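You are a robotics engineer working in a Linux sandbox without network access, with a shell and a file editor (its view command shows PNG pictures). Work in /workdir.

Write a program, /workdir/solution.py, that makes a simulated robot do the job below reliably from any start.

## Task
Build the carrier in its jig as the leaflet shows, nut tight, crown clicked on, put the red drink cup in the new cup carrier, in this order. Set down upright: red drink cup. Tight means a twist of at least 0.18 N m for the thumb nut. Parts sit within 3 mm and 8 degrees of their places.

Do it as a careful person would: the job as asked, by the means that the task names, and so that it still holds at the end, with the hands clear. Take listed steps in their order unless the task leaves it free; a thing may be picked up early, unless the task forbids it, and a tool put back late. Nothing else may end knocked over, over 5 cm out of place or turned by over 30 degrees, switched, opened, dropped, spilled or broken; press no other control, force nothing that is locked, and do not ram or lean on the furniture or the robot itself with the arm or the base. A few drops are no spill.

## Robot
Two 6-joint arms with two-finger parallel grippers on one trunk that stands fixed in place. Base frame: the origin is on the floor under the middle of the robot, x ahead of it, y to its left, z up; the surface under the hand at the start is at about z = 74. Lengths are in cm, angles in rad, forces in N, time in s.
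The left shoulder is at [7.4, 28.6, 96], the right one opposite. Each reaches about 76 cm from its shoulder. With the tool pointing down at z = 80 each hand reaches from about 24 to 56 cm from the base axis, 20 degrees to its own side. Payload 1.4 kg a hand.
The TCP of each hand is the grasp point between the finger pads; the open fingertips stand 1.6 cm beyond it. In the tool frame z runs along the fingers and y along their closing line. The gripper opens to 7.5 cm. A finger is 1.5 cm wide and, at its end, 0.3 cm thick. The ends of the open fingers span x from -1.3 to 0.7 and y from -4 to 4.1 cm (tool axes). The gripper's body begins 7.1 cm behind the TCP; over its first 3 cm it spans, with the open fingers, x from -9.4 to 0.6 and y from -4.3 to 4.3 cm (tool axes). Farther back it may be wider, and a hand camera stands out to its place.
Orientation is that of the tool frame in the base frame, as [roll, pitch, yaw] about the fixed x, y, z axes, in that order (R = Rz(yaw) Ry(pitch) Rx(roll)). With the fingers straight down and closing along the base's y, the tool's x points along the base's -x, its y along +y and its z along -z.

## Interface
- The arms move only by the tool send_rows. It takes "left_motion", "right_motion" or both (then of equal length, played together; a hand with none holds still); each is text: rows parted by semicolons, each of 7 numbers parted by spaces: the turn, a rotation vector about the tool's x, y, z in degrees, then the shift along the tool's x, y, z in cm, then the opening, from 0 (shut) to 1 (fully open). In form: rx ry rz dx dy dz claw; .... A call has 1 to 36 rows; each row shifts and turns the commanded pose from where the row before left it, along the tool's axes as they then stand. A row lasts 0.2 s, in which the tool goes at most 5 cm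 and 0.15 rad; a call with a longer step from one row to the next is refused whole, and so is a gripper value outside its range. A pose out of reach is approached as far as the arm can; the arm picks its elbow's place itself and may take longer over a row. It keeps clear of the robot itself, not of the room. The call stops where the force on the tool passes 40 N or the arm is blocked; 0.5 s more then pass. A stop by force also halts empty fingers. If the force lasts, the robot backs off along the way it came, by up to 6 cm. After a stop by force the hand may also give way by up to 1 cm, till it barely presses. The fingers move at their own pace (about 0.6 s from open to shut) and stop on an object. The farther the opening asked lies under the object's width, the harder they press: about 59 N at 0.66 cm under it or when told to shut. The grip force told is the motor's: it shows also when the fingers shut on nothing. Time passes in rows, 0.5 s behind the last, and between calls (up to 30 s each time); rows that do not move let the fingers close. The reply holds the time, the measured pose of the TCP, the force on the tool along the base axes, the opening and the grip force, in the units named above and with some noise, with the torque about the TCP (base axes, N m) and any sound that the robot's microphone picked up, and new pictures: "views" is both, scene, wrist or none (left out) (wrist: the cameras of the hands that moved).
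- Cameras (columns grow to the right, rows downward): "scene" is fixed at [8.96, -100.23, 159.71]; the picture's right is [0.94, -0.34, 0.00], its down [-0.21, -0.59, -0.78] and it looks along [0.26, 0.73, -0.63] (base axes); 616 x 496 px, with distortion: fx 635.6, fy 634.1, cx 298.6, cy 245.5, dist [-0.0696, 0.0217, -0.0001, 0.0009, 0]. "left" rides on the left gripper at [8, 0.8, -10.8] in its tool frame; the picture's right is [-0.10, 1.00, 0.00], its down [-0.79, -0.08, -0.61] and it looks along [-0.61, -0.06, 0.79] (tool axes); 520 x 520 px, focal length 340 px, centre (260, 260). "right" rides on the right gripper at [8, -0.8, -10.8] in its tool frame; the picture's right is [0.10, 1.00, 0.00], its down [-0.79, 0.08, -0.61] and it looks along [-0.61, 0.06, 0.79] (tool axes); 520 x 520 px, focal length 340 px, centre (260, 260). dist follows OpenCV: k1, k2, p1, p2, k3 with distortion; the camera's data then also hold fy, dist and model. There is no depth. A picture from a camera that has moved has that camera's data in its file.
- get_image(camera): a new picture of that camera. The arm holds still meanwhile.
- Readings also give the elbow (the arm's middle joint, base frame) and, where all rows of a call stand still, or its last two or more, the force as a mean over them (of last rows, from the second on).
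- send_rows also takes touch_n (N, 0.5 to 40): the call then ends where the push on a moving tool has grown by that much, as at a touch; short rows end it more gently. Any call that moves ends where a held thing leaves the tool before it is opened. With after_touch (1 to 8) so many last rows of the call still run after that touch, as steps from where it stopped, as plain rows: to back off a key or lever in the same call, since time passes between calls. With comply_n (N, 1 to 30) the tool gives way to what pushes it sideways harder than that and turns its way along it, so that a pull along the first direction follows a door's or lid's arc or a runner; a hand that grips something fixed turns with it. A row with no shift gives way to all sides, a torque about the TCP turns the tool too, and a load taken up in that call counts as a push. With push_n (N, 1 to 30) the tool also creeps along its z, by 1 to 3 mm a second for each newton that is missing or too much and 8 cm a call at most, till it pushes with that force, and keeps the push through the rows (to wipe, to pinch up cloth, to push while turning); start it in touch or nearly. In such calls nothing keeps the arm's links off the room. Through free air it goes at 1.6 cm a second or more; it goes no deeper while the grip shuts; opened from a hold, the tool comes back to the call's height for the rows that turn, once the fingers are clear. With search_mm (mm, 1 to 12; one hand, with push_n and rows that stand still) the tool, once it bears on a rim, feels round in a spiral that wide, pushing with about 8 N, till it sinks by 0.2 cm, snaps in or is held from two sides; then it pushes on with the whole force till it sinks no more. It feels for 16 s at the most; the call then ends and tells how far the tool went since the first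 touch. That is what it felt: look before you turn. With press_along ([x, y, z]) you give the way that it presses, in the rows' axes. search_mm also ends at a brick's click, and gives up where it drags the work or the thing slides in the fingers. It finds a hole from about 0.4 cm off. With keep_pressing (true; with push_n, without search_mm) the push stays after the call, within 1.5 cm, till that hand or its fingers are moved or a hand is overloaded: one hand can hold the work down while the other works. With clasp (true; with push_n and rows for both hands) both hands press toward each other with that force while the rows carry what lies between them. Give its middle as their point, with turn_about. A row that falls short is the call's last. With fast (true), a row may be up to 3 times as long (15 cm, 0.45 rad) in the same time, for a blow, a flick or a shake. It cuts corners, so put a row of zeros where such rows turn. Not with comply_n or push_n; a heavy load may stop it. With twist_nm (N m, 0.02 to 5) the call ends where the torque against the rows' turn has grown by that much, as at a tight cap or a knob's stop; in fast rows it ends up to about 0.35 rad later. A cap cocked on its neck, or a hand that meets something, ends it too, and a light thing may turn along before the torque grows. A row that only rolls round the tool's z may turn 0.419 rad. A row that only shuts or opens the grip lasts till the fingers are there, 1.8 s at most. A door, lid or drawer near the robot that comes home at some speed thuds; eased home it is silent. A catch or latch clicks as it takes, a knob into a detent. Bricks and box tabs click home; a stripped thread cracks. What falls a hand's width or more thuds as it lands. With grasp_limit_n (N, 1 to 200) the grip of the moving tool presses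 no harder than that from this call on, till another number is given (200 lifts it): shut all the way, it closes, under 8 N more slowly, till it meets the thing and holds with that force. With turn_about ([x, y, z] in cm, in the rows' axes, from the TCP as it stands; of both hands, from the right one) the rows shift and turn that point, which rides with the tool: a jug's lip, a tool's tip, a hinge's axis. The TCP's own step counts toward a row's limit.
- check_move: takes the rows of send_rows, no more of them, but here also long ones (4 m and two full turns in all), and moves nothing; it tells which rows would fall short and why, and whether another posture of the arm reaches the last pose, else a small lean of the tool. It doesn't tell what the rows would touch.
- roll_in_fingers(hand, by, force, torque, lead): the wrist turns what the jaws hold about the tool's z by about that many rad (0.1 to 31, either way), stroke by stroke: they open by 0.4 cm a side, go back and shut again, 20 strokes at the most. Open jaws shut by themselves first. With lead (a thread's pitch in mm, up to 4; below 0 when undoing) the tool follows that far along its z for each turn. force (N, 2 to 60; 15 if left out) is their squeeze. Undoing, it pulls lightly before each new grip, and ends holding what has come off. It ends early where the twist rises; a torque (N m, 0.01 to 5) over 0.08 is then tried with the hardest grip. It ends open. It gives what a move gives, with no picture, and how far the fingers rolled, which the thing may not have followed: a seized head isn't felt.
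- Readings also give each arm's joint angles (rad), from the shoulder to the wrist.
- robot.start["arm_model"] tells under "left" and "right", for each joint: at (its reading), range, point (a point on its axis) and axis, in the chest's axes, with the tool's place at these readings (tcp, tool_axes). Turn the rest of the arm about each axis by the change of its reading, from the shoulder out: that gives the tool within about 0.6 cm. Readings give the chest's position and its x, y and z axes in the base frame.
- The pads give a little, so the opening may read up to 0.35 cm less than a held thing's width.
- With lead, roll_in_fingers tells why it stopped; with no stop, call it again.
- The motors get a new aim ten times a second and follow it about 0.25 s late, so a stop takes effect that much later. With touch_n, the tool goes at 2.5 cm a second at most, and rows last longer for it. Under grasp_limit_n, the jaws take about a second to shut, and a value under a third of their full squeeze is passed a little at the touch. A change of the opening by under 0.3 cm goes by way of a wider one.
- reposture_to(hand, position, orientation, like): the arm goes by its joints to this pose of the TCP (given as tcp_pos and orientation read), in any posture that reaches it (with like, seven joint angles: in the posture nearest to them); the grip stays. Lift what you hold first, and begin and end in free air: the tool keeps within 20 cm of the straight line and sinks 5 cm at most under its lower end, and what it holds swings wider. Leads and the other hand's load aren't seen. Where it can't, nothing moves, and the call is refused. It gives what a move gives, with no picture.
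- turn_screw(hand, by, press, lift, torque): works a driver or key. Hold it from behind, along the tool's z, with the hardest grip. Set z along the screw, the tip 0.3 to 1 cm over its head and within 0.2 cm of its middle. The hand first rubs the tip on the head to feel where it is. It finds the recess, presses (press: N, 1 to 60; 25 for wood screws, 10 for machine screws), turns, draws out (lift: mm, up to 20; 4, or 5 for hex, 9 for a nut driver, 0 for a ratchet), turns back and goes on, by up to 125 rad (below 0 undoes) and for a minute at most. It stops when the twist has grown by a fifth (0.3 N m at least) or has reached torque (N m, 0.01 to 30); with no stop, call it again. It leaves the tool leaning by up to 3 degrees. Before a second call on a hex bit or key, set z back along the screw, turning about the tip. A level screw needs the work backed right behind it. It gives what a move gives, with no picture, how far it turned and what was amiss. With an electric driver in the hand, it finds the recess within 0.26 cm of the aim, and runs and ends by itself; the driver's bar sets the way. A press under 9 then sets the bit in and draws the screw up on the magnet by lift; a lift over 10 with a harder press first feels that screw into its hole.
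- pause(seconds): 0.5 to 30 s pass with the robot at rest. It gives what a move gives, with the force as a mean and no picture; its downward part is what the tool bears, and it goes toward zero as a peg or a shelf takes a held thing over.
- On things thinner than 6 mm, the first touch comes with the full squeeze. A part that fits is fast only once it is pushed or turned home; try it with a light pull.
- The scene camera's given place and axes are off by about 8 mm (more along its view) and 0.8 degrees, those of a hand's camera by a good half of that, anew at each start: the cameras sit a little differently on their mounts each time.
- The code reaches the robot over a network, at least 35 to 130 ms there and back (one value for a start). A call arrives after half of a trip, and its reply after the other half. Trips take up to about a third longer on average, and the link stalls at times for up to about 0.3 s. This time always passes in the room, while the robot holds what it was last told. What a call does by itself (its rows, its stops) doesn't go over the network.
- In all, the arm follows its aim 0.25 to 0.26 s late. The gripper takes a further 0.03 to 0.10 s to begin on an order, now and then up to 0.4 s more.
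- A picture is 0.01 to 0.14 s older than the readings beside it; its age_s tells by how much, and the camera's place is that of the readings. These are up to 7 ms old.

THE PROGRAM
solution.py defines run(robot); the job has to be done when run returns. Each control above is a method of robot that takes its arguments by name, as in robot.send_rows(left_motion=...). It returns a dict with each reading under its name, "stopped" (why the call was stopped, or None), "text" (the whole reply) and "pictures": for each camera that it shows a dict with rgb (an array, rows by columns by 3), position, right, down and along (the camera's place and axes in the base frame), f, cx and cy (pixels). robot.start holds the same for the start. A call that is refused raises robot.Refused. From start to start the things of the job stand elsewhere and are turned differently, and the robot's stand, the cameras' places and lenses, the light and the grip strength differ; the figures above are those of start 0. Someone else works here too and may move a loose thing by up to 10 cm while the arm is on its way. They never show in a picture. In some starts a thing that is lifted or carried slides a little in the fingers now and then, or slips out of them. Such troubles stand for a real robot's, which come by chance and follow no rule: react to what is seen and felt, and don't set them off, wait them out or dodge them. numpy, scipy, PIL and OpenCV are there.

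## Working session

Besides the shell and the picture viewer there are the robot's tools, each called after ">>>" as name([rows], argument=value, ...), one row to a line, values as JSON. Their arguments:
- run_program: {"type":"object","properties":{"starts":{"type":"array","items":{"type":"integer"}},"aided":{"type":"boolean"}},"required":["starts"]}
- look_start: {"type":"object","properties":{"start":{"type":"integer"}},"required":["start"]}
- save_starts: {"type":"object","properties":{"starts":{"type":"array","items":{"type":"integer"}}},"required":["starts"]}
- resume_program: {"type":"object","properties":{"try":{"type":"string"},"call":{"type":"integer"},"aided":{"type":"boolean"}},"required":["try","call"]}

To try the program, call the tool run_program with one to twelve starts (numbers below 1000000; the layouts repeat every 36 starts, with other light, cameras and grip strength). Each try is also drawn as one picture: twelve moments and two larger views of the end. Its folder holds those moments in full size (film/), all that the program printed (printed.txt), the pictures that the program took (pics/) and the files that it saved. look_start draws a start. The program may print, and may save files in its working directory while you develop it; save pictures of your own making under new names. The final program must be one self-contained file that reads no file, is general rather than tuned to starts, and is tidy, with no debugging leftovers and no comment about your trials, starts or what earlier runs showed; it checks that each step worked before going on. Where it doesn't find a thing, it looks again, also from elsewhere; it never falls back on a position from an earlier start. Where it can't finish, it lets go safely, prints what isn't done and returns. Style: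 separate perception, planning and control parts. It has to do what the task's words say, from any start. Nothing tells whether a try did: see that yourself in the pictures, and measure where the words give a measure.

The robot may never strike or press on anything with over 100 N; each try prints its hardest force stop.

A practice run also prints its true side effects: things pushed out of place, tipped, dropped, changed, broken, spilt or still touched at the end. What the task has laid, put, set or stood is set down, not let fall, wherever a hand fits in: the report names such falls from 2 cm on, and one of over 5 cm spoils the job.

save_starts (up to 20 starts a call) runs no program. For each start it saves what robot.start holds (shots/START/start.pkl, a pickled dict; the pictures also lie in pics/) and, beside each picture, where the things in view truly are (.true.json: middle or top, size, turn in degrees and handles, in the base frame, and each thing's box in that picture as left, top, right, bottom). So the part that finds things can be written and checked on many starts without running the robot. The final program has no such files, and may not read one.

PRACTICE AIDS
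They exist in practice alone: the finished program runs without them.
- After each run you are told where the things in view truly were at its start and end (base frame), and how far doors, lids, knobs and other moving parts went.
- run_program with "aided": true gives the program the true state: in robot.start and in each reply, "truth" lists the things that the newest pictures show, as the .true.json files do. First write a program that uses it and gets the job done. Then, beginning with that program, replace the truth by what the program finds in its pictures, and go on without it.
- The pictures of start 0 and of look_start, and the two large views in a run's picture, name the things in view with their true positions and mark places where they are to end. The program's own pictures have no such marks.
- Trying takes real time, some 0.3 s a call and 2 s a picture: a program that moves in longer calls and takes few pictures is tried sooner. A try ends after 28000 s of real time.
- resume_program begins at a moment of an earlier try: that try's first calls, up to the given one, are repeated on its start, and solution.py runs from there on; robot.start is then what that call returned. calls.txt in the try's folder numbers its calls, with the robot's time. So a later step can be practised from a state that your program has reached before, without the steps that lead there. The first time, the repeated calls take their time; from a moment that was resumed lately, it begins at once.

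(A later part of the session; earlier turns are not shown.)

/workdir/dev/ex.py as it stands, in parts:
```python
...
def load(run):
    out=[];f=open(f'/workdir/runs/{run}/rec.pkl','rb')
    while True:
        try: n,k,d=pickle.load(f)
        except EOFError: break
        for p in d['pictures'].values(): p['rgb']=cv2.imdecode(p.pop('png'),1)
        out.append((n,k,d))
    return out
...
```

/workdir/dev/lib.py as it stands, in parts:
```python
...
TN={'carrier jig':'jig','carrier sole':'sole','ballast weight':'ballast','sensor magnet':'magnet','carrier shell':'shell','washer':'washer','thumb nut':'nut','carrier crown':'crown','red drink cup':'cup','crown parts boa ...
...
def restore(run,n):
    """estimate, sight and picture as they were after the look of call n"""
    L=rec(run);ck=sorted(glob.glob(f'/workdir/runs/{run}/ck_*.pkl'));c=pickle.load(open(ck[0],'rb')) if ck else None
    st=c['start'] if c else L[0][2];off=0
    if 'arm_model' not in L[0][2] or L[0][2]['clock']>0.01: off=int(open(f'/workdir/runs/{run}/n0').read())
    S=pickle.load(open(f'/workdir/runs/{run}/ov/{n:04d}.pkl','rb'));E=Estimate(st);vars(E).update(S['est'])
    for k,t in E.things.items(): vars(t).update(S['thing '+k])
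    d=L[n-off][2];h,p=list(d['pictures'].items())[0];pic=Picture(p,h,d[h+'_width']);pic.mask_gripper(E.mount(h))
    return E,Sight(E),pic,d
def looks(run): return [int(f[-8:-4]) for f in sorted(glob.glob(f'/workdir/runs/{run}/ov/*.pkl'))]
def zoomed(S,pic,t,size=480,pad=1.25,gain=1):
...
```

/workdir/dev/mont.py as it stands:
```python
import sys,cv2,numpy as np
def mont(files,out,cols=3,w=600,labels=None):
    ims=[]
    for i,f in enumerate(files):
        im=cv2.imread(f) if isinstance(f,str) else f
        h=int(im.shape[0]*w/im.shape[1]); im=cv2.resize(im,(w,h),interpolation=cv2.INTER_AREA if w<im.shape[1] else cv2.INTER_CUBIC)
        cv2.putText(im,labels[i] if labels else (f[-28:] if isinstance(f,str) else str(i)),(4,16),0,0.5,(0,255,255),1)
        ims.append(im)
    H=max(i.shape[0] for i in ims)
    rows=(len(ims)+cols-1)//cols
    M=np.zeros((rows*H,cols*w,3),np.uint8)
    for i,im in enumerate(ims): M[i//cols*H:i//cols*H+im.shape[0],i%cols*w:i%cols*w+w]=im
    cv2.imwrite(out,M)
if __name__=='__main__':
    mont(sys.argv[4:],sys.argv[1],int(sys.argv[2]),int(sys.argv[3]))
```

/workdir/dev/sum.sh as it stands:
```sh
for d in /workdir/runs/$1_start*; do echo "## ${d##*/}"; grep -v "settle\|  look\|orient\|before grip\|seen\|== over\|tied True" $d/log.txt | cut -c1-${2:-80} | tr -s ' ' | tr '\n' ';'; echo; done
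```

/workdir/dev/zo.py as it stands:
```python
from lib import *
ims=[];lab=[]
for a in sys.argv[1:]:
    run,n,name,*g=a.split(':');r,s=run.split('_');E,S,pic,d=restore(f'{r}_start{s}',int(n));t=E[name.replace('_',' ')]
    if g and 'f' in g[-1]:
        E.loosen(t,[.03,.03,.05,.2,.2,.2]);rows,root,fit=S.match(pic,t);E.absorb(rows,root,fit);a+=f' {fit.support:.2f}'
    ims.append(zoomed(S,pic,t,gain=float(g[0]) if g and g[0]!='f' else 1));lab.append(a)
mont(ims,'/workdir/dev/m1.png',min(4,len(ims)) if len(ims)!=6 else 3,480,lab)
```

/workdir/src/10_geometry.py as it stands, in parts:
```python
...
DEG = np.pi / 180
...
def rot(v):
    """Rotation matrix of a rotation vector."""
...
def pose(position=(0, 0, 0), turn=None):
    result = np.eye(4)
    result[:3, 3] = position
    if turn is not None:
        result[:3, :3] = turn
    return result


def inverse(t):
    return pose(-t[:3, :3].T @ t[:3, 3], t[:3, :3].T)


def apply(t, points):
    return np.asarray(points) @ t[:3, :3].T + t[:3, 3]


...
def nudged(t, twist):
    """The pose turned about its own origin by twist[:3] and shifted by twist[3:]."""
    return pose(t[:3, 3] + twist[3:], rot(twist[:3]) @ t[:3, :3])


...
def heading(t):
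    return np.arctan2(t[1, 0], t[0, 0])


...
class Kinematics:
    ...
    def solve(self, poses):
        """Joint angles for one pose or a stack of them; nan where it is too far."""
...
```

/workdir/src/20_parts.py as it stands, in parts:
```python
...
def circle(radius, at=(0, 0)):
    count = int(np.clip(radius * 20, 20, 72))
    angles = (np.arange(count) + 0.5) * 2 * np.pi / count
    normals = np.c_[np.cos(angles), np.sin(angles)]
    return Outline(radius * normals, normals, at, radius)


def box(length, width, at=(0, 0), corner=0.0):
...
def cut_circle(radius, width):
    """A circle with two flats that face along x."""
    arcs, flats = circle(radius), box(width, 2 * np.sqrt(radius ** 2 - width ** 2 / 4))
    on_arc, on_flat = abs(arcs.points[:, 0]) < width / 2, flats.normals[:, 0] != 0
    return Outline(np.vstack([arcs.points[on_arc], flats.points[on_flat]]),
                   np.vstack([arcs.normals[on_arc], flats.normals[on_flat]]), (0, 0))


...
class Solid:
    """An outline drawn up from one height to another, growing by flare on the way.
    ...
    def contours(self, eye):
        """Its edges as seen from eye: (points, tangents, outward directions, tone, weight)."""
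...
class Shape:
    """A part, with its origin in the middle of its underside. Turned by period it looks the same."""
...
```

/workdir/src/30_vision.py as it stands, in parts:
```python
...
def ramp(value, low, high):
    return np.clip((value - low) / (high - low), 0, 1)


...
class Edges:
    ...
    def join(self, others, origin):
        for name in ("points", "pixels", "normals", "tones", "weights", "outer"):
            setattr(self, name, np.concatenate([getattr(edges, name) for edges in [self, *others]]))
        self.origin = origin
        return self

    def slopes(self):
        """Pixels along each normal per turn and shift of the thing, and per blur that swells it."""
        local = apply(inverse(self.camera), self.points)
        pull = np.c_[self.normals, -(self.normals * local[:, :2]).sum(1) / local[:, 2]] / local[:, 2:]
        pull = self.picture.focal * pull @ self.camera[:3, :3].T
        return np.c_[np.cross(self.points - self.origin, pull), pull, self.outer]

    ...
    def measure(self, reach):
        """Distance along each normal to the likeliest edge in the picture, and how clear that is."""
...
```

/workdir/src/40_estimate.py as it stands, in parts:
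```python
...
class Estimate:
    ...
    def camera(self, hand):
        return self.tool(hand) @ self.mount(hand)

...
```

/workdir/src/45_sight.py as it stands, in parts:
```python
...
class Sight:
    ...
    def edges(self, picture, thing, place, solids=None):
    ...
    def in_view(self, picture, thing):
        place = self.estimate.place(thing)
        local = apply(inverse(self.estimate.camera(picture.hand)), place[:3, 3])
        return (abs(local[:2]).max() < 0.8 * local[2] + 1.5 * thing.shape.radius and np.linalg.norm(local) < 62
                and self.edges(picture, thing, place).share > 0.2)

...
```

```bash
bash /workdir/dev/sum.sh 011
```

```text
## 011_start0
 7 lost crown board; 20 ===== sole clock 43 real 55; 20 move sole left 0.33 3.0; 30 gripped 2.12 [3.1 2.3 5. ]; 46 hover [ 0.87 -0.61 8.34] [-3.6 4. -0.9]; 47 lowered [ 1.36 -2.31 4.25] [ 0.6 -1.4 8. ]; 52 hover [-0.64 0.41 5.22] [-3.3 3.8 -1.5]; 53 lowered [ 1.59 -1.3 4.06] [-0.3 0.4 5.7]; 59 hover [-0.77 0.19 4.96] [-3.2 4.4 -0.3]; 60 lowered [-1.06 0.36 1.59] [-0.5 1.1 3. ]; 62 down [-1.44 0.38 1.66] [-1.2 0.1 4.6]; 67 released [-1.23 0.26 2. ] 0.26; 67 ===== ballast clock 121 real 152; 67 move ballast left 0.66 3.0; 77 gripped 5.16 [-1.8 -0.1 8.6]; 92 hover [-0.95 1. 24.59] [ 3.9 -2.2 -3.2]; 93 lowered [-2.44 1.04 21.15] [-0.5 -0.4 3.2]; 102 hover [ 0.03 0.63 25.35] [-1.4 0.1 -4.1]; 103 lowered [-0.33 -0.45 19.06] [ 1. -0.5 -1.5]; 105 down [-1.31 0.04 -0.61] [-0.8 -0.5 3.4]; 110 released [-0.51 0.3 -0.48] 0.39; 110 ===== magnet 1 clock 196 real 249; 110 move magnet 1 left 1.53 3.0; 122 gripped 1.44 [ 0.6 -0.3 4. ]; 131 hover [-0.02 0.16 13.2 ] [ 0.6 -0.1 0.7]; 132 lowered [ 0.67 -0.73 4.21] [ 0.1 -0.4 0.4]; 134 down [ 1.11 -1.7 2.95] [ 1.1 -0.6 3.5]; 139 released [ 0.09 -1.43 -0.17] 0.81;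 139 ===== magnet 2 clock 243 real 326; 139 move magnet 2 right 2.0 8.0; 154 gripped 1.44 [-1. -0.6 3.2]; 164 hover [ 0.15 -0.24 12.78] [0.5 0.3 1.5]; 165 lowered [0.24 0.82 5.17] [0.8 0.4 1.8]; 167 down [-0.6 0.24 3.18] [-0.7 2.1 5. ]; 172 released [-0.43 0.18 1.1 ] 0.77; 172 ===== shell clock 302 real 397; 172 move shell left 0.17 3.0; 183 gripped 0.32 [-0.8 0.7 7.4]; 197 hover [ 0.85 0.39 27. ] [-2.6 3.4 -0.2]; 198 lowered [ 0.45 1.27 17.93] [-0.8 -0.3 0.4]; 200 down [-1.66 -0.37 -0.37] [ 0.5 -0.8 3.6]; 205 released [-1.09 -1.69 -1.07] 0.08; 205 ===== washer clock 363 real 478; 205 move washer right 2.09 3.0; 216 gripped 3.04 [ 0.1 -0.5 3.7]; 230 hover [ 1.39 0.86 26.25] [ 0.3 0.4 -1.2]; 231 lowered [-1.26 -1.87 20.8 ] [0.2 0.7 5.9]; 240 hover [ 2.03 1.09 25.85] [0.1 1.2 1.5]; 241 lowered [-0.37 -0.38 15.3 ] [-0.6 -1.3 0.7]; 243 down [-0.23 -0.68 3.37] [-0.6 -0.7 4. ]; 248 released [-0.38 -0.84 1.4 ] 1.42; 248 ===== nut clock 436 real 560; 248 move nut right 0.28 3.0; 257 gripped 2.44 [ 0.6 -0.3 4. ]; 271 hover [-0.05 -0.25 21.37] [-4.5 -3.6 0.3]; 272 lowered [-0.22 -0.39 21.18] [0.2 1.6 8.7]; 281 hover [-0.22 -0.35 22.04] [-1. -0.8 5.2]; 282 lowered [-0.2 -0.36 22.04] [-2.2 -0.5 8.7]; 291 hover [ 0.94 -1.17 22.38] [1.5 1.3 6.9]; 292 lowered [ 0.97 -1.13 21.87] [ 3. 2.9 11.9]; 301 hover [-0.97 -1.22 23.12] [-3.7 -4.8 2.8]; 302 lowered [-1.22 -0.66 22.38] [ 1. 1.6 12. ]; 311 hover [ 1.31 1.88 22.79] [1.9 0.2 6. ]; 312 lowered [ 1.75 2.43 21.91] [ 3.4 2.6 12.5]; 321 hover [-2.78 -0.2 23.44] [-1.4 -1.2 8.5]; 322 lowered [-2.43 -0.15 23.23] [ 0.1 1.5 13.2]; 324 END clock 555 real 758;
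## 011_start1
 9 lost nut; 20 ===== sole clock 42 real 50; 20 move sole left 0.4 8.0; 35 gripped 2.12 [-0.9 -0.4 3.5]; 46 hover [-0.29 0.76 6.38] [-3.5 0.9 -0.3]; 47 lowered [ 2.02 -0.41 3.26] [-1.6 0.5 5.2]; 52 hover [0.08 0.83 5.61] [-3.3 1.8 -0.2]; 53 lowered [0.43 0.18 0.69] [-0.7 1.1 4.9]; 55 down [-0.06 0.2 0.62] [0.8 0.2 6.2]; 60 released [-0.43 0.12 1.66] 0.21; 60 ===== ballast clock 110 real 132; 60 move ballast left 0.59 3.0; 73 gripped 5.16 [-0.5 -1.2 5.1]; 88 hover [-0.49 -1.04 24.99] [-2.8 3.1 -2. ]; 89 lowered [-0.53 -0.88 15.54] [ 0.1 0.3 -0.7]; 91 down [-2.12 0.07 -0.08] [2.1 0.4 5.7]; 96 released [-0.6 0.37 -0.24] 0.16; 96 ===== magnet 1 clock 170 real 205; 96 move magnet 1 left 1.6 3.0; 105 gripped 1.45 [0.5 0.2 2.6]; 119 hover [ 1. -2.42 13.32] [-0.3 0.8 -2.5]; 120 lowered [ 0.16 -0.79 6.05] [ 0.6 -0.1 1.7]; 122 down [ 0.37 -0.25 3.11] [0.3 0.3 4.5]; 127 released [-0.2 -0.48 0.84] 0.47; 127 ===== magnet 2 clock 220 real 276; 127 move magnet 2 left 2.19 3.0; 136 gripped 1.45 [ 0.7 -0.1 3.2]; 150 hover [ 1.62 -0.97 13.58] [-0.3 0.3 -1.5]; 151 lowered [ 0.32 -0.04 5.39] [0.3 0.2 3.3]; 153 down [ 0.38 -0.59 5.7 ] [-0.6 -0.1 4.5]; 158 released [-0.65 -0.47 1.9 ] 0.51; 158 ===== shell clock 270 real 357; 158 move shell left 0.17 3.0; 167 gripped 0.38 [-0.4 -0.1 4.6]; 182 hover [-0.7 -0.05 25.84] [-4.2 1.6 -0.6]; 183 lowered [-0.38 0.24 16.34] [ 0.3 -0.3 1.3]; 185 down [ 0.2 0.21 -1.18] [0.3 0.2 2. ]; 190 released [-0.01 0.02 -0.66] 0.4; 190 ===== washer clock 319 real 421; 190 move washer left 2.21 3.0; 196 lost washer; 201 gripped 3.07 [-2. 2.9 4.4]; 215 hover [-0.89 -0.09 24.18] [-2.3 2.3 -0.1]; 216 lowered [-1.52 0.42 19.08] [-0.2 0.4 5.7]; 225 hover [-0.56 -0.29 25.19] [-5.2 1.9 -0.2]; 226 lowered [ 1.72 -1.51 16.7 ] [ 0.6 -0.7 0.9]; 228 down [ 2.47 -1.76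 3.99] [ 0.2 -0.7 2.8]; 233 released [ 0.75 -0.32 -0.14] 1.16; 233 ===== nut clock 386 real 517; 233 move nut left 0.17 3.0; 242 gripped 2.58 [ 1. -0.5 6.2]; 254 hover [-0.09 0.23 21.6 ] [-2.9 1.6 -1.2]; 255 lowered [ 0.75 -0.21 20.75] [ 1.1 -0.2 8.4]; 264 hover [ 0.64 0.6 21.64] [-4.9 2.3 -0.9]; 265 lowered [ 0.5 0.66 20.45] [ 1.8 -0.7 7.7]; 274 hover [-2.67 1.96 19.47] [ 4.7 -1.9 -1.1]; 275 lowered [-2.4 2.13 13.09] [-1.6 1.2 5.4]; 276 ===== on nut clock 449 real 599; 276 END clock 449 real 599;
## 011_start11
 22 ===== sole clock 48 real 59; 22 move sole left 1.18 18.0; 33 gripped 2.12 [-1.1 2.7 4.5]; 43 hover [-0.3 0.64 5.45] [-4.8 5.6 -0.6]; 44 lowered [-0.57 -0.29 0.86] [1.2 0. 4.1]; 46 down [-1.42 0.26 0.42] [ 0.6 -1.4 7.6]; 51 released [-0.57 0.05 1.55] 0.12; 51 ===== ballast clock 103 real 129; 51 move ballast left 2.01 13.0; 60 gripped 5.15 [-1.5 -1.1 7.6]; 75 hover [-1.71 1.79 22.22] [ 5. -4.6 -2.4]; 76 lowered [-0.81 0.77 14.15] [ 1.3 -1.6 -0.5]; 78 down [ 0.35 0.37 -1.11] [ 0.8 -0.2 2.1]; 83 released [ 0.37 0.61 -0.25] 0.15; 83 ===== magnet 1 clock 161 real 200; 83 move magnet 1 right 2.17 8.0; 96 gripped 1.45 [1.5 1.5 3.7]; 110 hover [-2.72 -1.82 10.99] [-3.5 -1.6 0.6]; 111 lowered [-0.37 -0.16 4.63] [-0.6 0.1 3.6]; 113 down [0.31 0.29 4.87] [0.5 1.4 6.5]; 118 released [-0.62 -0.3 1.27] 0.88; 118 ===== magnet 2 clock 224 real 286; 118 move magnet 2 right 1.56 3.0; 127 gripped 1.45 [0.4 0.2 4.3]; 141 hover [ 0.86 0.51 14.05] [ 4.1 3.3 -0.5]; 142 lowered [-0.19 0.86 6.4 ] [-0.1 -0.4 1.1]; 144 down [ 0.35 -0.26 3.75] [-1.1 -0.4 4.9]; 149 released [-0.05 -0.08 1.83] 0.41; 149 ===== shell clock 273 real 361; 149 move shell left 0.56 8.0; 160 gripped 0.33 [1.2 1.1 4.2]; 175 hover [-1.43 1.98 26.1 ] [-3.2 2.9 -1. ]; 176 lowered [ 0.95 -0.55 22.46] [-0.5 -0.1 1. ];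 178 down [ 0.96 -1.48 0.21] [ 1.8 -1.1 3.8]; 183 released [-0.55 -0.37 0.73] 0.13; 183 ===== washer clock 333 real 439; 183 move washer right 2.15 3.0; 194 gripped 3.05 [ 0.2 -0.3 4.4]; 204 hover [-0.25 0.01 24.23] [0.4 0.1 1.9]; 205 lowered [-0.92 -0.47 19.55] [-1.4 0.2 5.5]; 214 hover [ 1.02 0.14 25.24] [ 3.7 2.1 -0.7]; 215 lowered [ 1.42 -0.04 17.88] [1.8 2.6 4.7]; 217 down [1.07 0.26 4.16] [-0.5 0.5 5.4]; 222 released [-0.93 1.05 0.24] 1.21; 222 ===== nut clock 399 real 527; 222 move nut right 0.33 3.0; 230 STOPPED right None ['right hand out of reach, approached as far as the arm ; 232 gripped 2.4 [-0.1 1.3 3.1]; 247 hover [ 2.61 3.69 23.24] [1.9 1.7 5.1]; 248 lowered [ 2.74 3.69 21. ] [1.3 1.4 9.8]; 257 hover [ 1.68 -3.26 23.92] [-3.6 -1.9 0.8]; 258 lowered [ 0.99 -2.14 22.17] [ 2.4 0.1 11.4]; 267 hover [-2.76 -0.59 22.7 ] [ 2.7 1.8 10.3]; 268 lowered [-3.15 -1.44 21.08] [ 1.5 1.6 13.1]; 277 hover [ 1.66 0.97 20.42] [3.5 2.2 2. ]; 278 lowered [ 3.79 2.61 18.37] [2.8 2.7 9.4]; 287 hover [-2.51 -2.64 19.67] [ 3.3 1.9 -0.6]; 288 lowered [-3.09 -2.97 12.51] [1. 0.2 6. ]; 289 ===== on nut clock 501 real 676; 289 END clock 501 real 676;
## 011_start5
 20 ===== sole clock 46 real 57; 20 move sole left 0.41 8.0; 27 END clock 62 real 73;
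```

```bash
cd /workdir/dev; for s in 0 1 11; do sed -n '/===== nut/,$p' ../runs/011_start$s/log.txt | grep "  look" | sed 's/look.*| nut//' | awk 'NR==3||NR==5||NR==6||NR>=8&&NR<=11||NR>=14&&NR<=15' | cut -c1-90; echo; done; python3 zo.py 011_0:{252,256,258,273}:nut 011_1:{239,243,256,276}:nut 011_11:{226,233,249,289}:nut
```

```text
 254    true [-11.6 -33.    0.8] y110.0 t0 est [-11.39 -33.15   0.68] y-0.3 t0.0
 258    true [-11.6 -33.    0.8] y111.0 t0 est [-11.53 -33.11   0.69] y0.0 t0.9
 260    true [-11.5 -33.    3.3] y111.0 t0 est [-11.56 -33.11   3.21] y-0.1 t1.0
 264    true [0.3 0.4 8. ] y161.0 t1 est [0.09 0.18 8.3 ] y49.5 t0.3
 266    true [0.2 0.3 7.1] y161.0 t1 est [-0.03  0.05  7.4 ] y49.5 t0.3
 273    true [0.2 0.3 7.1] y161.0 t1 est [-0.    0.03  7.43] y49.5 t0.1
 276    true [0.3 0.4 7.1] y161.0 t1 est [0.04 0.03 7.48] y49.4 t0.2
 293    true [0.4 0.3 7.1] y161.0 t2 est [ 0.17 -0.08  7.51] y49.4 t0.3
 296    true [0.1 0.2 7.1] y161.0 t1 est [-0.17 -0.2   7.52] y49.4 t0.6

 239    true [-15.3  -3.3   0.8] y-49.0 t0 est [-15.38  -3.18   0.78] y0.4 t0.0
 243    true [-15.4  -3.4   0.8] y-49.0 t0 est [-15.58  -3.17   0.75] y0.4 t2.2
 245    true [-15.4  -3.3   3.1] y-49.0 t0 est [-15.7   -3.02   3.29] y0.4 t2.7
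 249    true [ 0.3 -0.4  8.1] y-30.0 t3 est [ 0.01 -0.16  8.37] y20.5 t0.2
 251    true [ 0.3 -0.3  7.4] y-30.0 t3 est [-0.01 -0.07  7.64] y20.7 t0.3
 256    true [ 0.3 -0.2  7.1] y-30.0 t4 est [0.03 0.1  7.46] y20.8 t0.0
 259    true [ 0.4 -0.2  7.2] y-30.0 t4 est [0.08 0.08 7.59] y20.8 t0.1
 276    true [0.1 0.  6.2] y-30.0 t1 est [-0.27  0.34  6.62] y21.0 t1.1

 228    true [-17.3 -22.8   0.8] y-2.0 t0 est [-17.12 -23.43   1.4 ] y-0.7 t1.3
 233    true [-17.2 -22.7   0.8] y-15.0 t3 est [-17.06 -23.29   1.42] y-0.7 t1.9
 235    true [-17.4 -22.7   2.9] y-15.0 t3 est [-17.39 -23.37   3.47] y-0.9 t1.8
 240    true [0.4 0.1 7.7] y16.0 t1 est [ 0.07 -0.23  8.2 ] y31.0 t0.5
 242    true [0.4 0.1 7.1] y16.0 t1 est [ 0.06 -0.23  7.63] y30.6 t0.6
 249    true [0.8 0.7 7.1] y16.0 t2 est [0.38 0.27 7.62] y31.0 t0.7
 252    true [0.5 0.6 7.1] y16.0 t2 est [0.15 0.17 7.69] y31.1 t0.1
 269    true [0.2 0.3 7.1] y17.0 t1 est [-0.14 -0.13  7.63] y31.4 t0.3
 272    true [1.3 0.9 6.7] y16.0 t3 est [0.88 0.44 7.34] y30.7 t1.5
```

View /workdir/dev/m1.png

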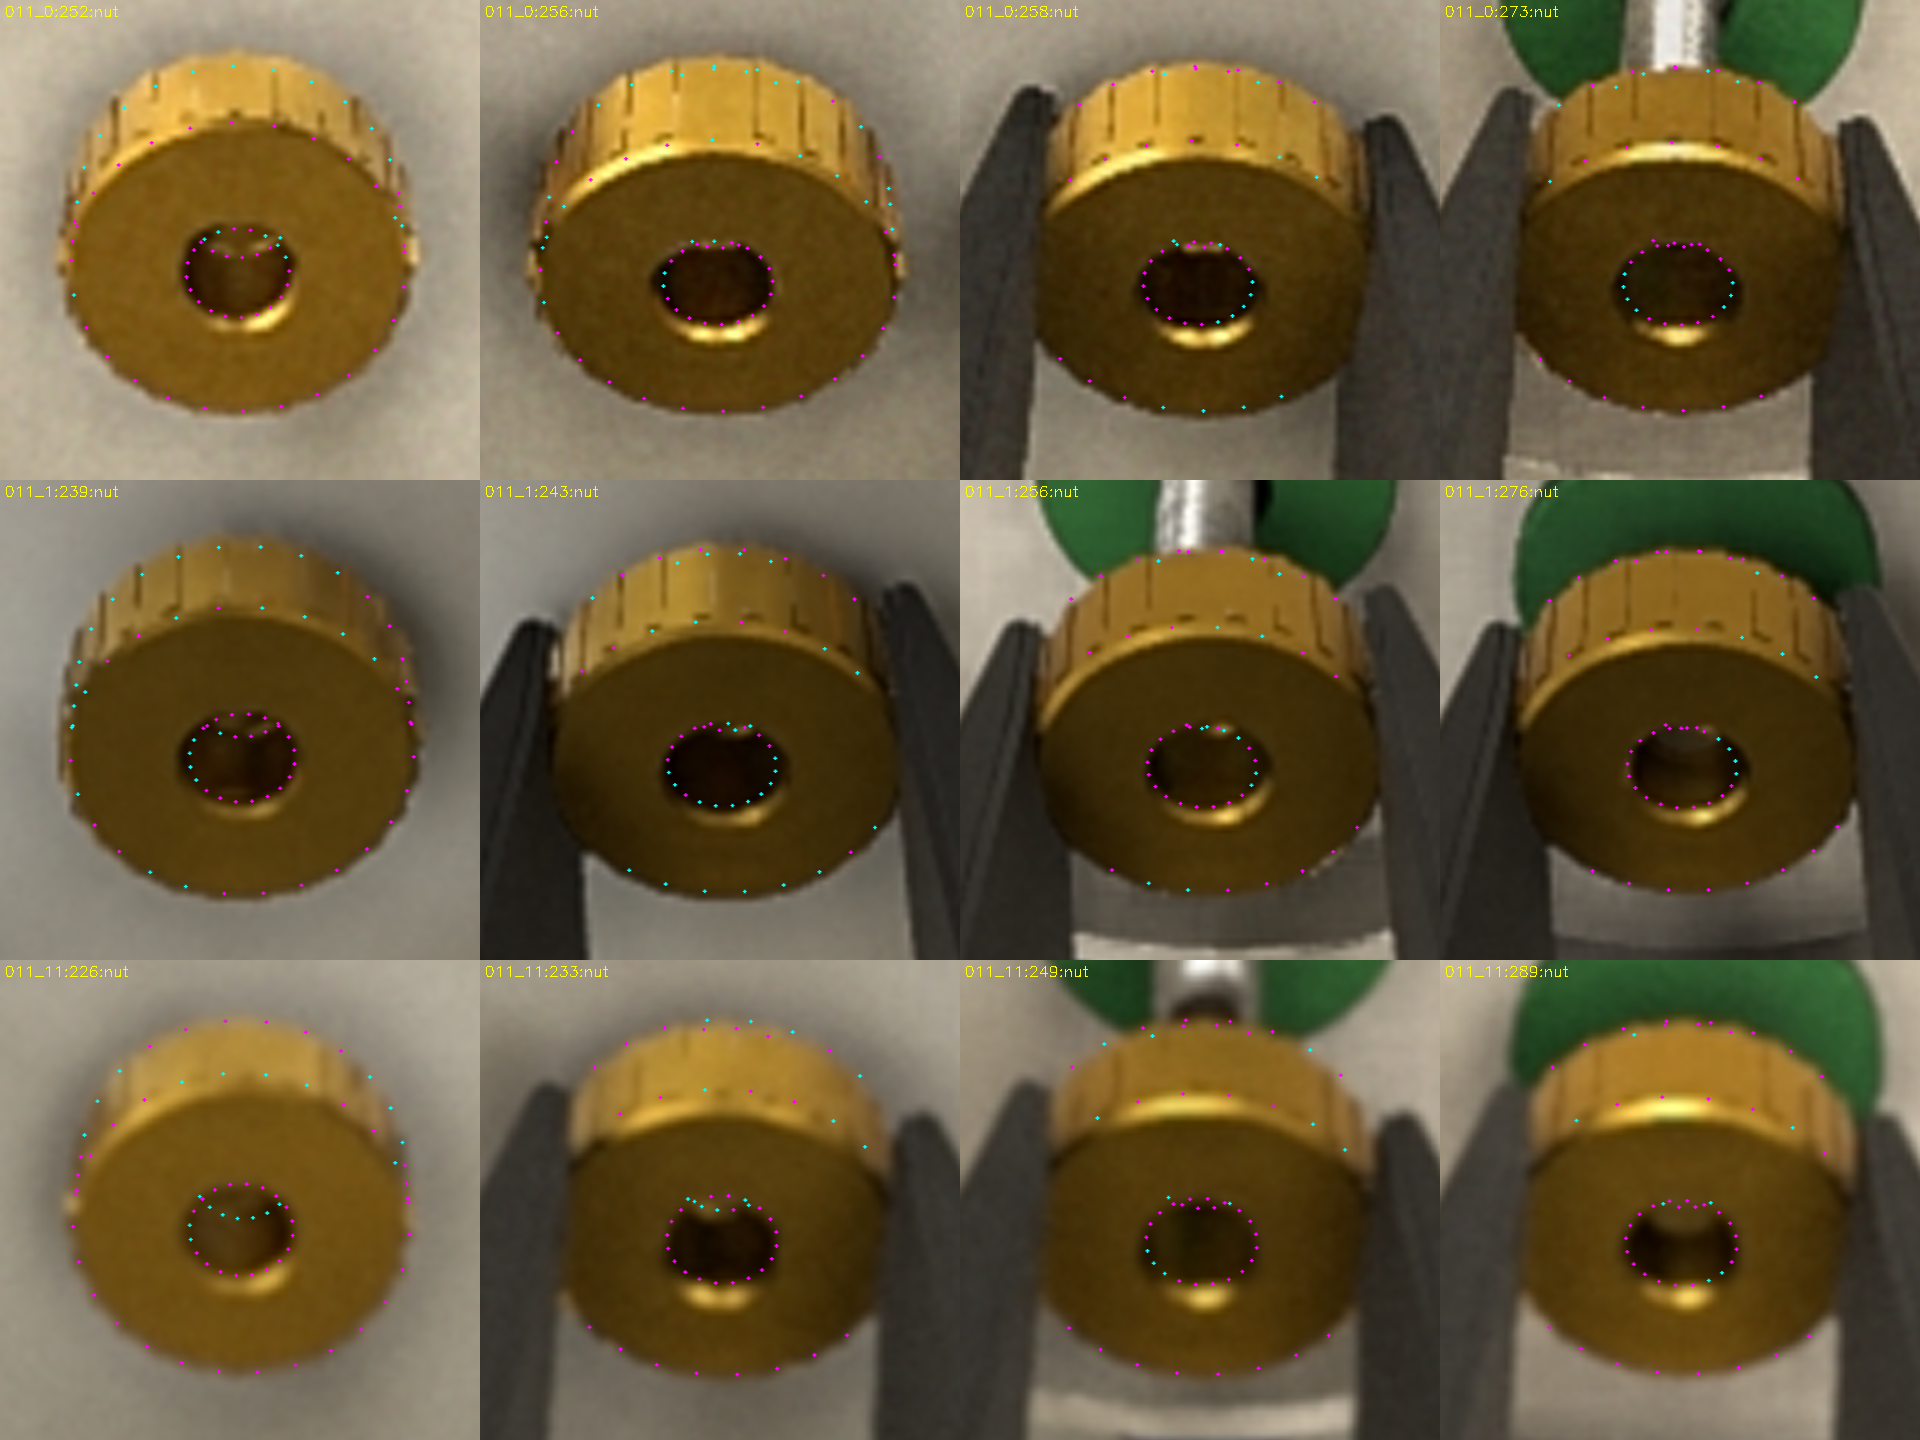

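```bash
cd /workdir/dev; cat > calib.py <<'E'
from lib import *
from shapes_p import B
name=sys.argv[1];runs=[r.split('/')[-1] for a in sys.argv[2:] for r in sorted(glob.glob(f'/workdir/runs/{a}_start*'))]
P0,make=B[name];keys=list(P0);p=np.array([P0[k] for k in keys],float);data=[]
for run in runs:
    for n in looks(run):
        S0=pickle.load(open(f'/workdir/runs/{run}/ov/{n:04d}.pkl','rb'))
        for nm in ([name] if name!='magnet' else ['magnet 1','magnet 2']):
            s=S0['thing '+nm]
            if s['pose'] is None or s['holder'] or s['misses']: continue
            E,S,pic,d=restore(run,n);t=E[nm]
            if np.linalg.norm(E.camera(pic.hand)[:3,3]-t.pose[:3,3])>20+1.6*t.shape.radius or not S.in_view(pic,t) or S.edges(pic,t,t.pose).share<.5: continue
            c=[x for x in d.get('truth',[]) if TN.get(x['name'])==name]
            if not c: continue
            x=min(c,key=lambda x:np.linalg.norm(t.pose[:2,3]-x['centre'][:2]))
            if x['tilt']>0 or np.linalg.norm(t.pose[:2,3]-x['centre'][:2])>2: continue
            cam=E.camera(pic.hand)[:3,3];q=t.pose[:3,3];z=x['foot_top_z'][0]
            t.pose=pose(cam+(q-cam)*(z-cam[2])/(q[2]-cam[2]),rot(heading(t.pose)*Z));pic.tones={};data.append([E,S,pic,t,t.pose.copy(),np.zeros(7),f'{run[:3]}_{run[9:]}:{n}'])
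data=data[::max(1,len(data)//45)];print(name,len(data))
sig=np.array([.4*DEG,.4*DEG,.1 if data[0][3].shape.period else 1e-4,.5,.5,.06,.25])
def raw(shape,P,cam):
    eye=apply(inverse(P),cam[:3,3]);cs=[c for s in shape.solids for c in s.contours(eye) if len(c[0]) and c[3]!='none']
    return apply(P,np.vstack([c[0] for c in cs]))
for it,reach in enumerate((3.5,3,2.5,2,2,2)):
    sh=make(**dict(zip(keys,p)));sh2=[make(**dict(zip(keys,p+1e-4*e))) for e in np.eye(len(p))]
    H=np.eye(len(p))/.15**2;g=(np.array(list(P0.values()))-p)/.15**2;keep=[];sup=[]
    for D in data:
        E,S,pic,t,Pn,u,_=D;t.shape=sh;P=nudged(Pn,u[:6]);t.pose=P;e=S.edges(pic,t,P);cam=e.camera
        if len(e.points)<10: keep.append(None);continue
        o,cl=e.measure(reach);A=e.slopes();r0=raw(sh,P,cam);idx=np.linalg.norm(e.points[:,None]-r0,axis=2).argmin(1)
        Jp=np.zeros((len(o),len(p)))
        for k,s2 in enumerate(sh2):
            r1=raw(s2,P,cam)
            if r1.shape==r0.shape and abs(r1-r0).max()<.01: Jp[:,k]=((r1-r0)[idx]/1e-4*A[:,3:6]).sum(1)
        res=o-A[:,6]*u[6];w=e.weights*cl*min(1,60/len(o))/.4**2/(1+(res/(reach/2))**2)**2
        Hu=A.T@(A*w[:,None])+np.diag(sig**-2.);gu=A.T@(w*res)-u/sig**2;C=Jp.T@(A*w[:,None]);Hi=np.linalg.inv(Hu)
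        H+=Jp.T@(Jp*w[:,None])-C@Hi@C.T;g+=Jp.T@(w*res)-C@Hi@gu;keep.append((Hi,gu,C))
        sup.append(((abs(res)<1.1)*ramp(cl,.1,.5))@e.weights**2/(e.weights**2).sum())
    dp=np.linalg.solve(H,g);p+=dp
    for D,k in zip(data,keep):
        if k: D[5]+=k[0]@(k[1]-k[2].T@dp)
U=np.array([D[5] for D in data])
print(' ',' '.join(f'{k}={v:.3f}({s*100:.1f})' for k,v,s in zip(keys,p,np.sqrt(np.diag(np.linalg.inv(H))))))
print('  support',np.percentile(sup,[5,25,50]),'dz',U[:,5].mean().round(3),U[:,5].std().round(3),'swell',U[:,6].mean().round(2))
sel=data[::max(1,len(data)//8)][:8]
mont([zoomed(D[1],D[2],D[3]) for D in sel],f'/workdir/dev/c_{name}.png',4,480,[D[6] for D in sel])
E
cat > shapes_p.py <<'E'
from lib import *
B={}
B['nut']=dict(R=1.34,z0=.7,z1=1.55,r=.44),lambda R,z0,z1,r:Shape([Solid(circle(0.8),0,0.7,None),Solid(circle(R),z0,z1,"gold",(Solid(circle(r),z0,z1,"any"),),creases=False)],1.3,1.6,colour="gold")
B['magnet']=dict(R=.81,z0=.1,z1=1.9),lambda R,z0,z1:Shape([Solid(circle(R),z0,z1,"red",creases=False)],.8,2.)
B['washer']=dict(R=1.61,z0=.03,z1=.4,r=.46),lambda R,z0,z1,r:Shape([Solid(circle(R),z0,z1,"green",(Solid(circle(r),z0,z1+.01,"any"),),creases=False)],1.6,.4)
B['ballast']=dict(R=4.31,w=5.2,z0=.02,z1=1.,r=.86,y=2.6,a=1.7,b=2.3),lambda R,w,z0,z1,r,y,a,b:Shape([Solid(cut_circle(R,w),z0,z1,"any",(Solid(circle(r,(0,y)),z0,z1,"any"),Solid(circle(r,(0,-y)),z0,z1,"any"),Solid(box(a,b),z0,z1,"any")))],4.3,1.,np.pi)
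B['shell']=dict(R=5.36,ri=4.96,z0=.02,top=4.,fl=2.5,r=.44),lambda R,ri,z0,top,fl,r:Shape([Solid(circle(R),z0,top,"light",(Solid(circle(ri),2.5,top,"any"),Solid(circle(ri),0,2.25))),Solid(circle(ri),2.25,fl,"none",(Solid(circle(r),2.25,fl,"dark"),),creases=False)],5.36,4.)
B['sole']=dict(R=5.,z0=.24,z1=.38,a=1.55,b=2.15,b0=.4,bt=2.65,r=.41,st=5.,tw=.85,px=6.15,pl=.9,pt=2.4),lambda R,z0,z1,a,b,b0,bt,r,st,tw,px,pl,pt:Shape([Solid(circle(R),z0,z1,"brown",creases=False),Solid(box(a,b),b0,bt,"any",weight=.6),Solid(circle(r),bt,st,"any",creases=False),Solid(box(.7,tw,(5.35,0)),.2,.4,"any",creases=False,weight=.7),Solid(box(pl,tw,(px,0)),.2,pt,"any",weight=.6)],5.,5.1,2*np.pi)
B['jig']=dict(a=15.,b=15.,z0=.02,z1=1.5,R=5.2),lambda a,b,z0,z1,R:Shape([Solid(box(a,b,corner=1.),z0,z1,"blue",(Solid(circle(R),1.2,z1,"dark"),Solid(box(2.4,1.05,(6.3,0)),1.2,z1)))],7.5,1.5,np.pi/2)
E
export OMP_NUM_THREADS=1; (for n in nut magnet washer ballast; do python3 calib.py $n 010 011; done > a.txt 2>&1 &  for n in shell sole jig; do python3 calib.py $n 010 011; done > b.txt 2>&1; wait); cat a.txt b.txt
```

```text
nut 14
  R=1.366(0.9) z0=0.619(8.6) z1=1.563(8.0) r=0.428(0.3)
  support [0.83 0.88 0.89] dz -0.001 0.016 swell -0.01
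magnet 42
  R=0.787(0.5) z0=0.122(8.4) z1=1.947(7.3)
  support [0.77 0.87 0.94] dz 0.0 0.014 swell -0.02
washer 44
  R=1.597(0.8) z0=0.059(7.4) z1=0.328(7.3) r=0.469(0.3)
  support [0.85 0.88 0.92] dz -0.0 0.022 swell 0.01
ballast 52
  R=4.330(1.5) w=5.231(1.8) z0=0.050(5.1) z1=0.924(4.8) r=0.857(0.3) y=2.627(0.9) a=1.745(0.7) b=2.344(0.9)
  support [0.78 0.93 0.95] dz -0.0 0.024 swell 0.02
shell 86
  R=5.354(1.4) ri=4.958(1.3) z0=0.162(4.6) top=4.025(3.6) fl=2.593(4.0) r=0.438(0.2)
  support [0.9  0.95 0.97] dz 0.0 0.054 swell 0.11
sole 46
  R=5.046(0.6) z0=0.330(2.1) z1=0.365(1.5) a=1.581(0.6) b=2.157(0.6) b0=0.431(1.9) bt=2.637(1.5) r=0.395(0.2) st=5.001(1.4) tw=0.774(0.5) px=6.146(0.6) pl=0.984(0.7) pt=2.329(0.9)
  support [0.8  0.85 0.9 ] dz 0.004 0.027 swell -0.13
jig 50
  a=15.029(3.9) b=15.038(3.9) z0=0.197(4.6) z1=1.523(3.9) R=5.190(1.3)
  support [0.68 0.83 0.9 ] dz 0.001 0.031 swell -0.05
```

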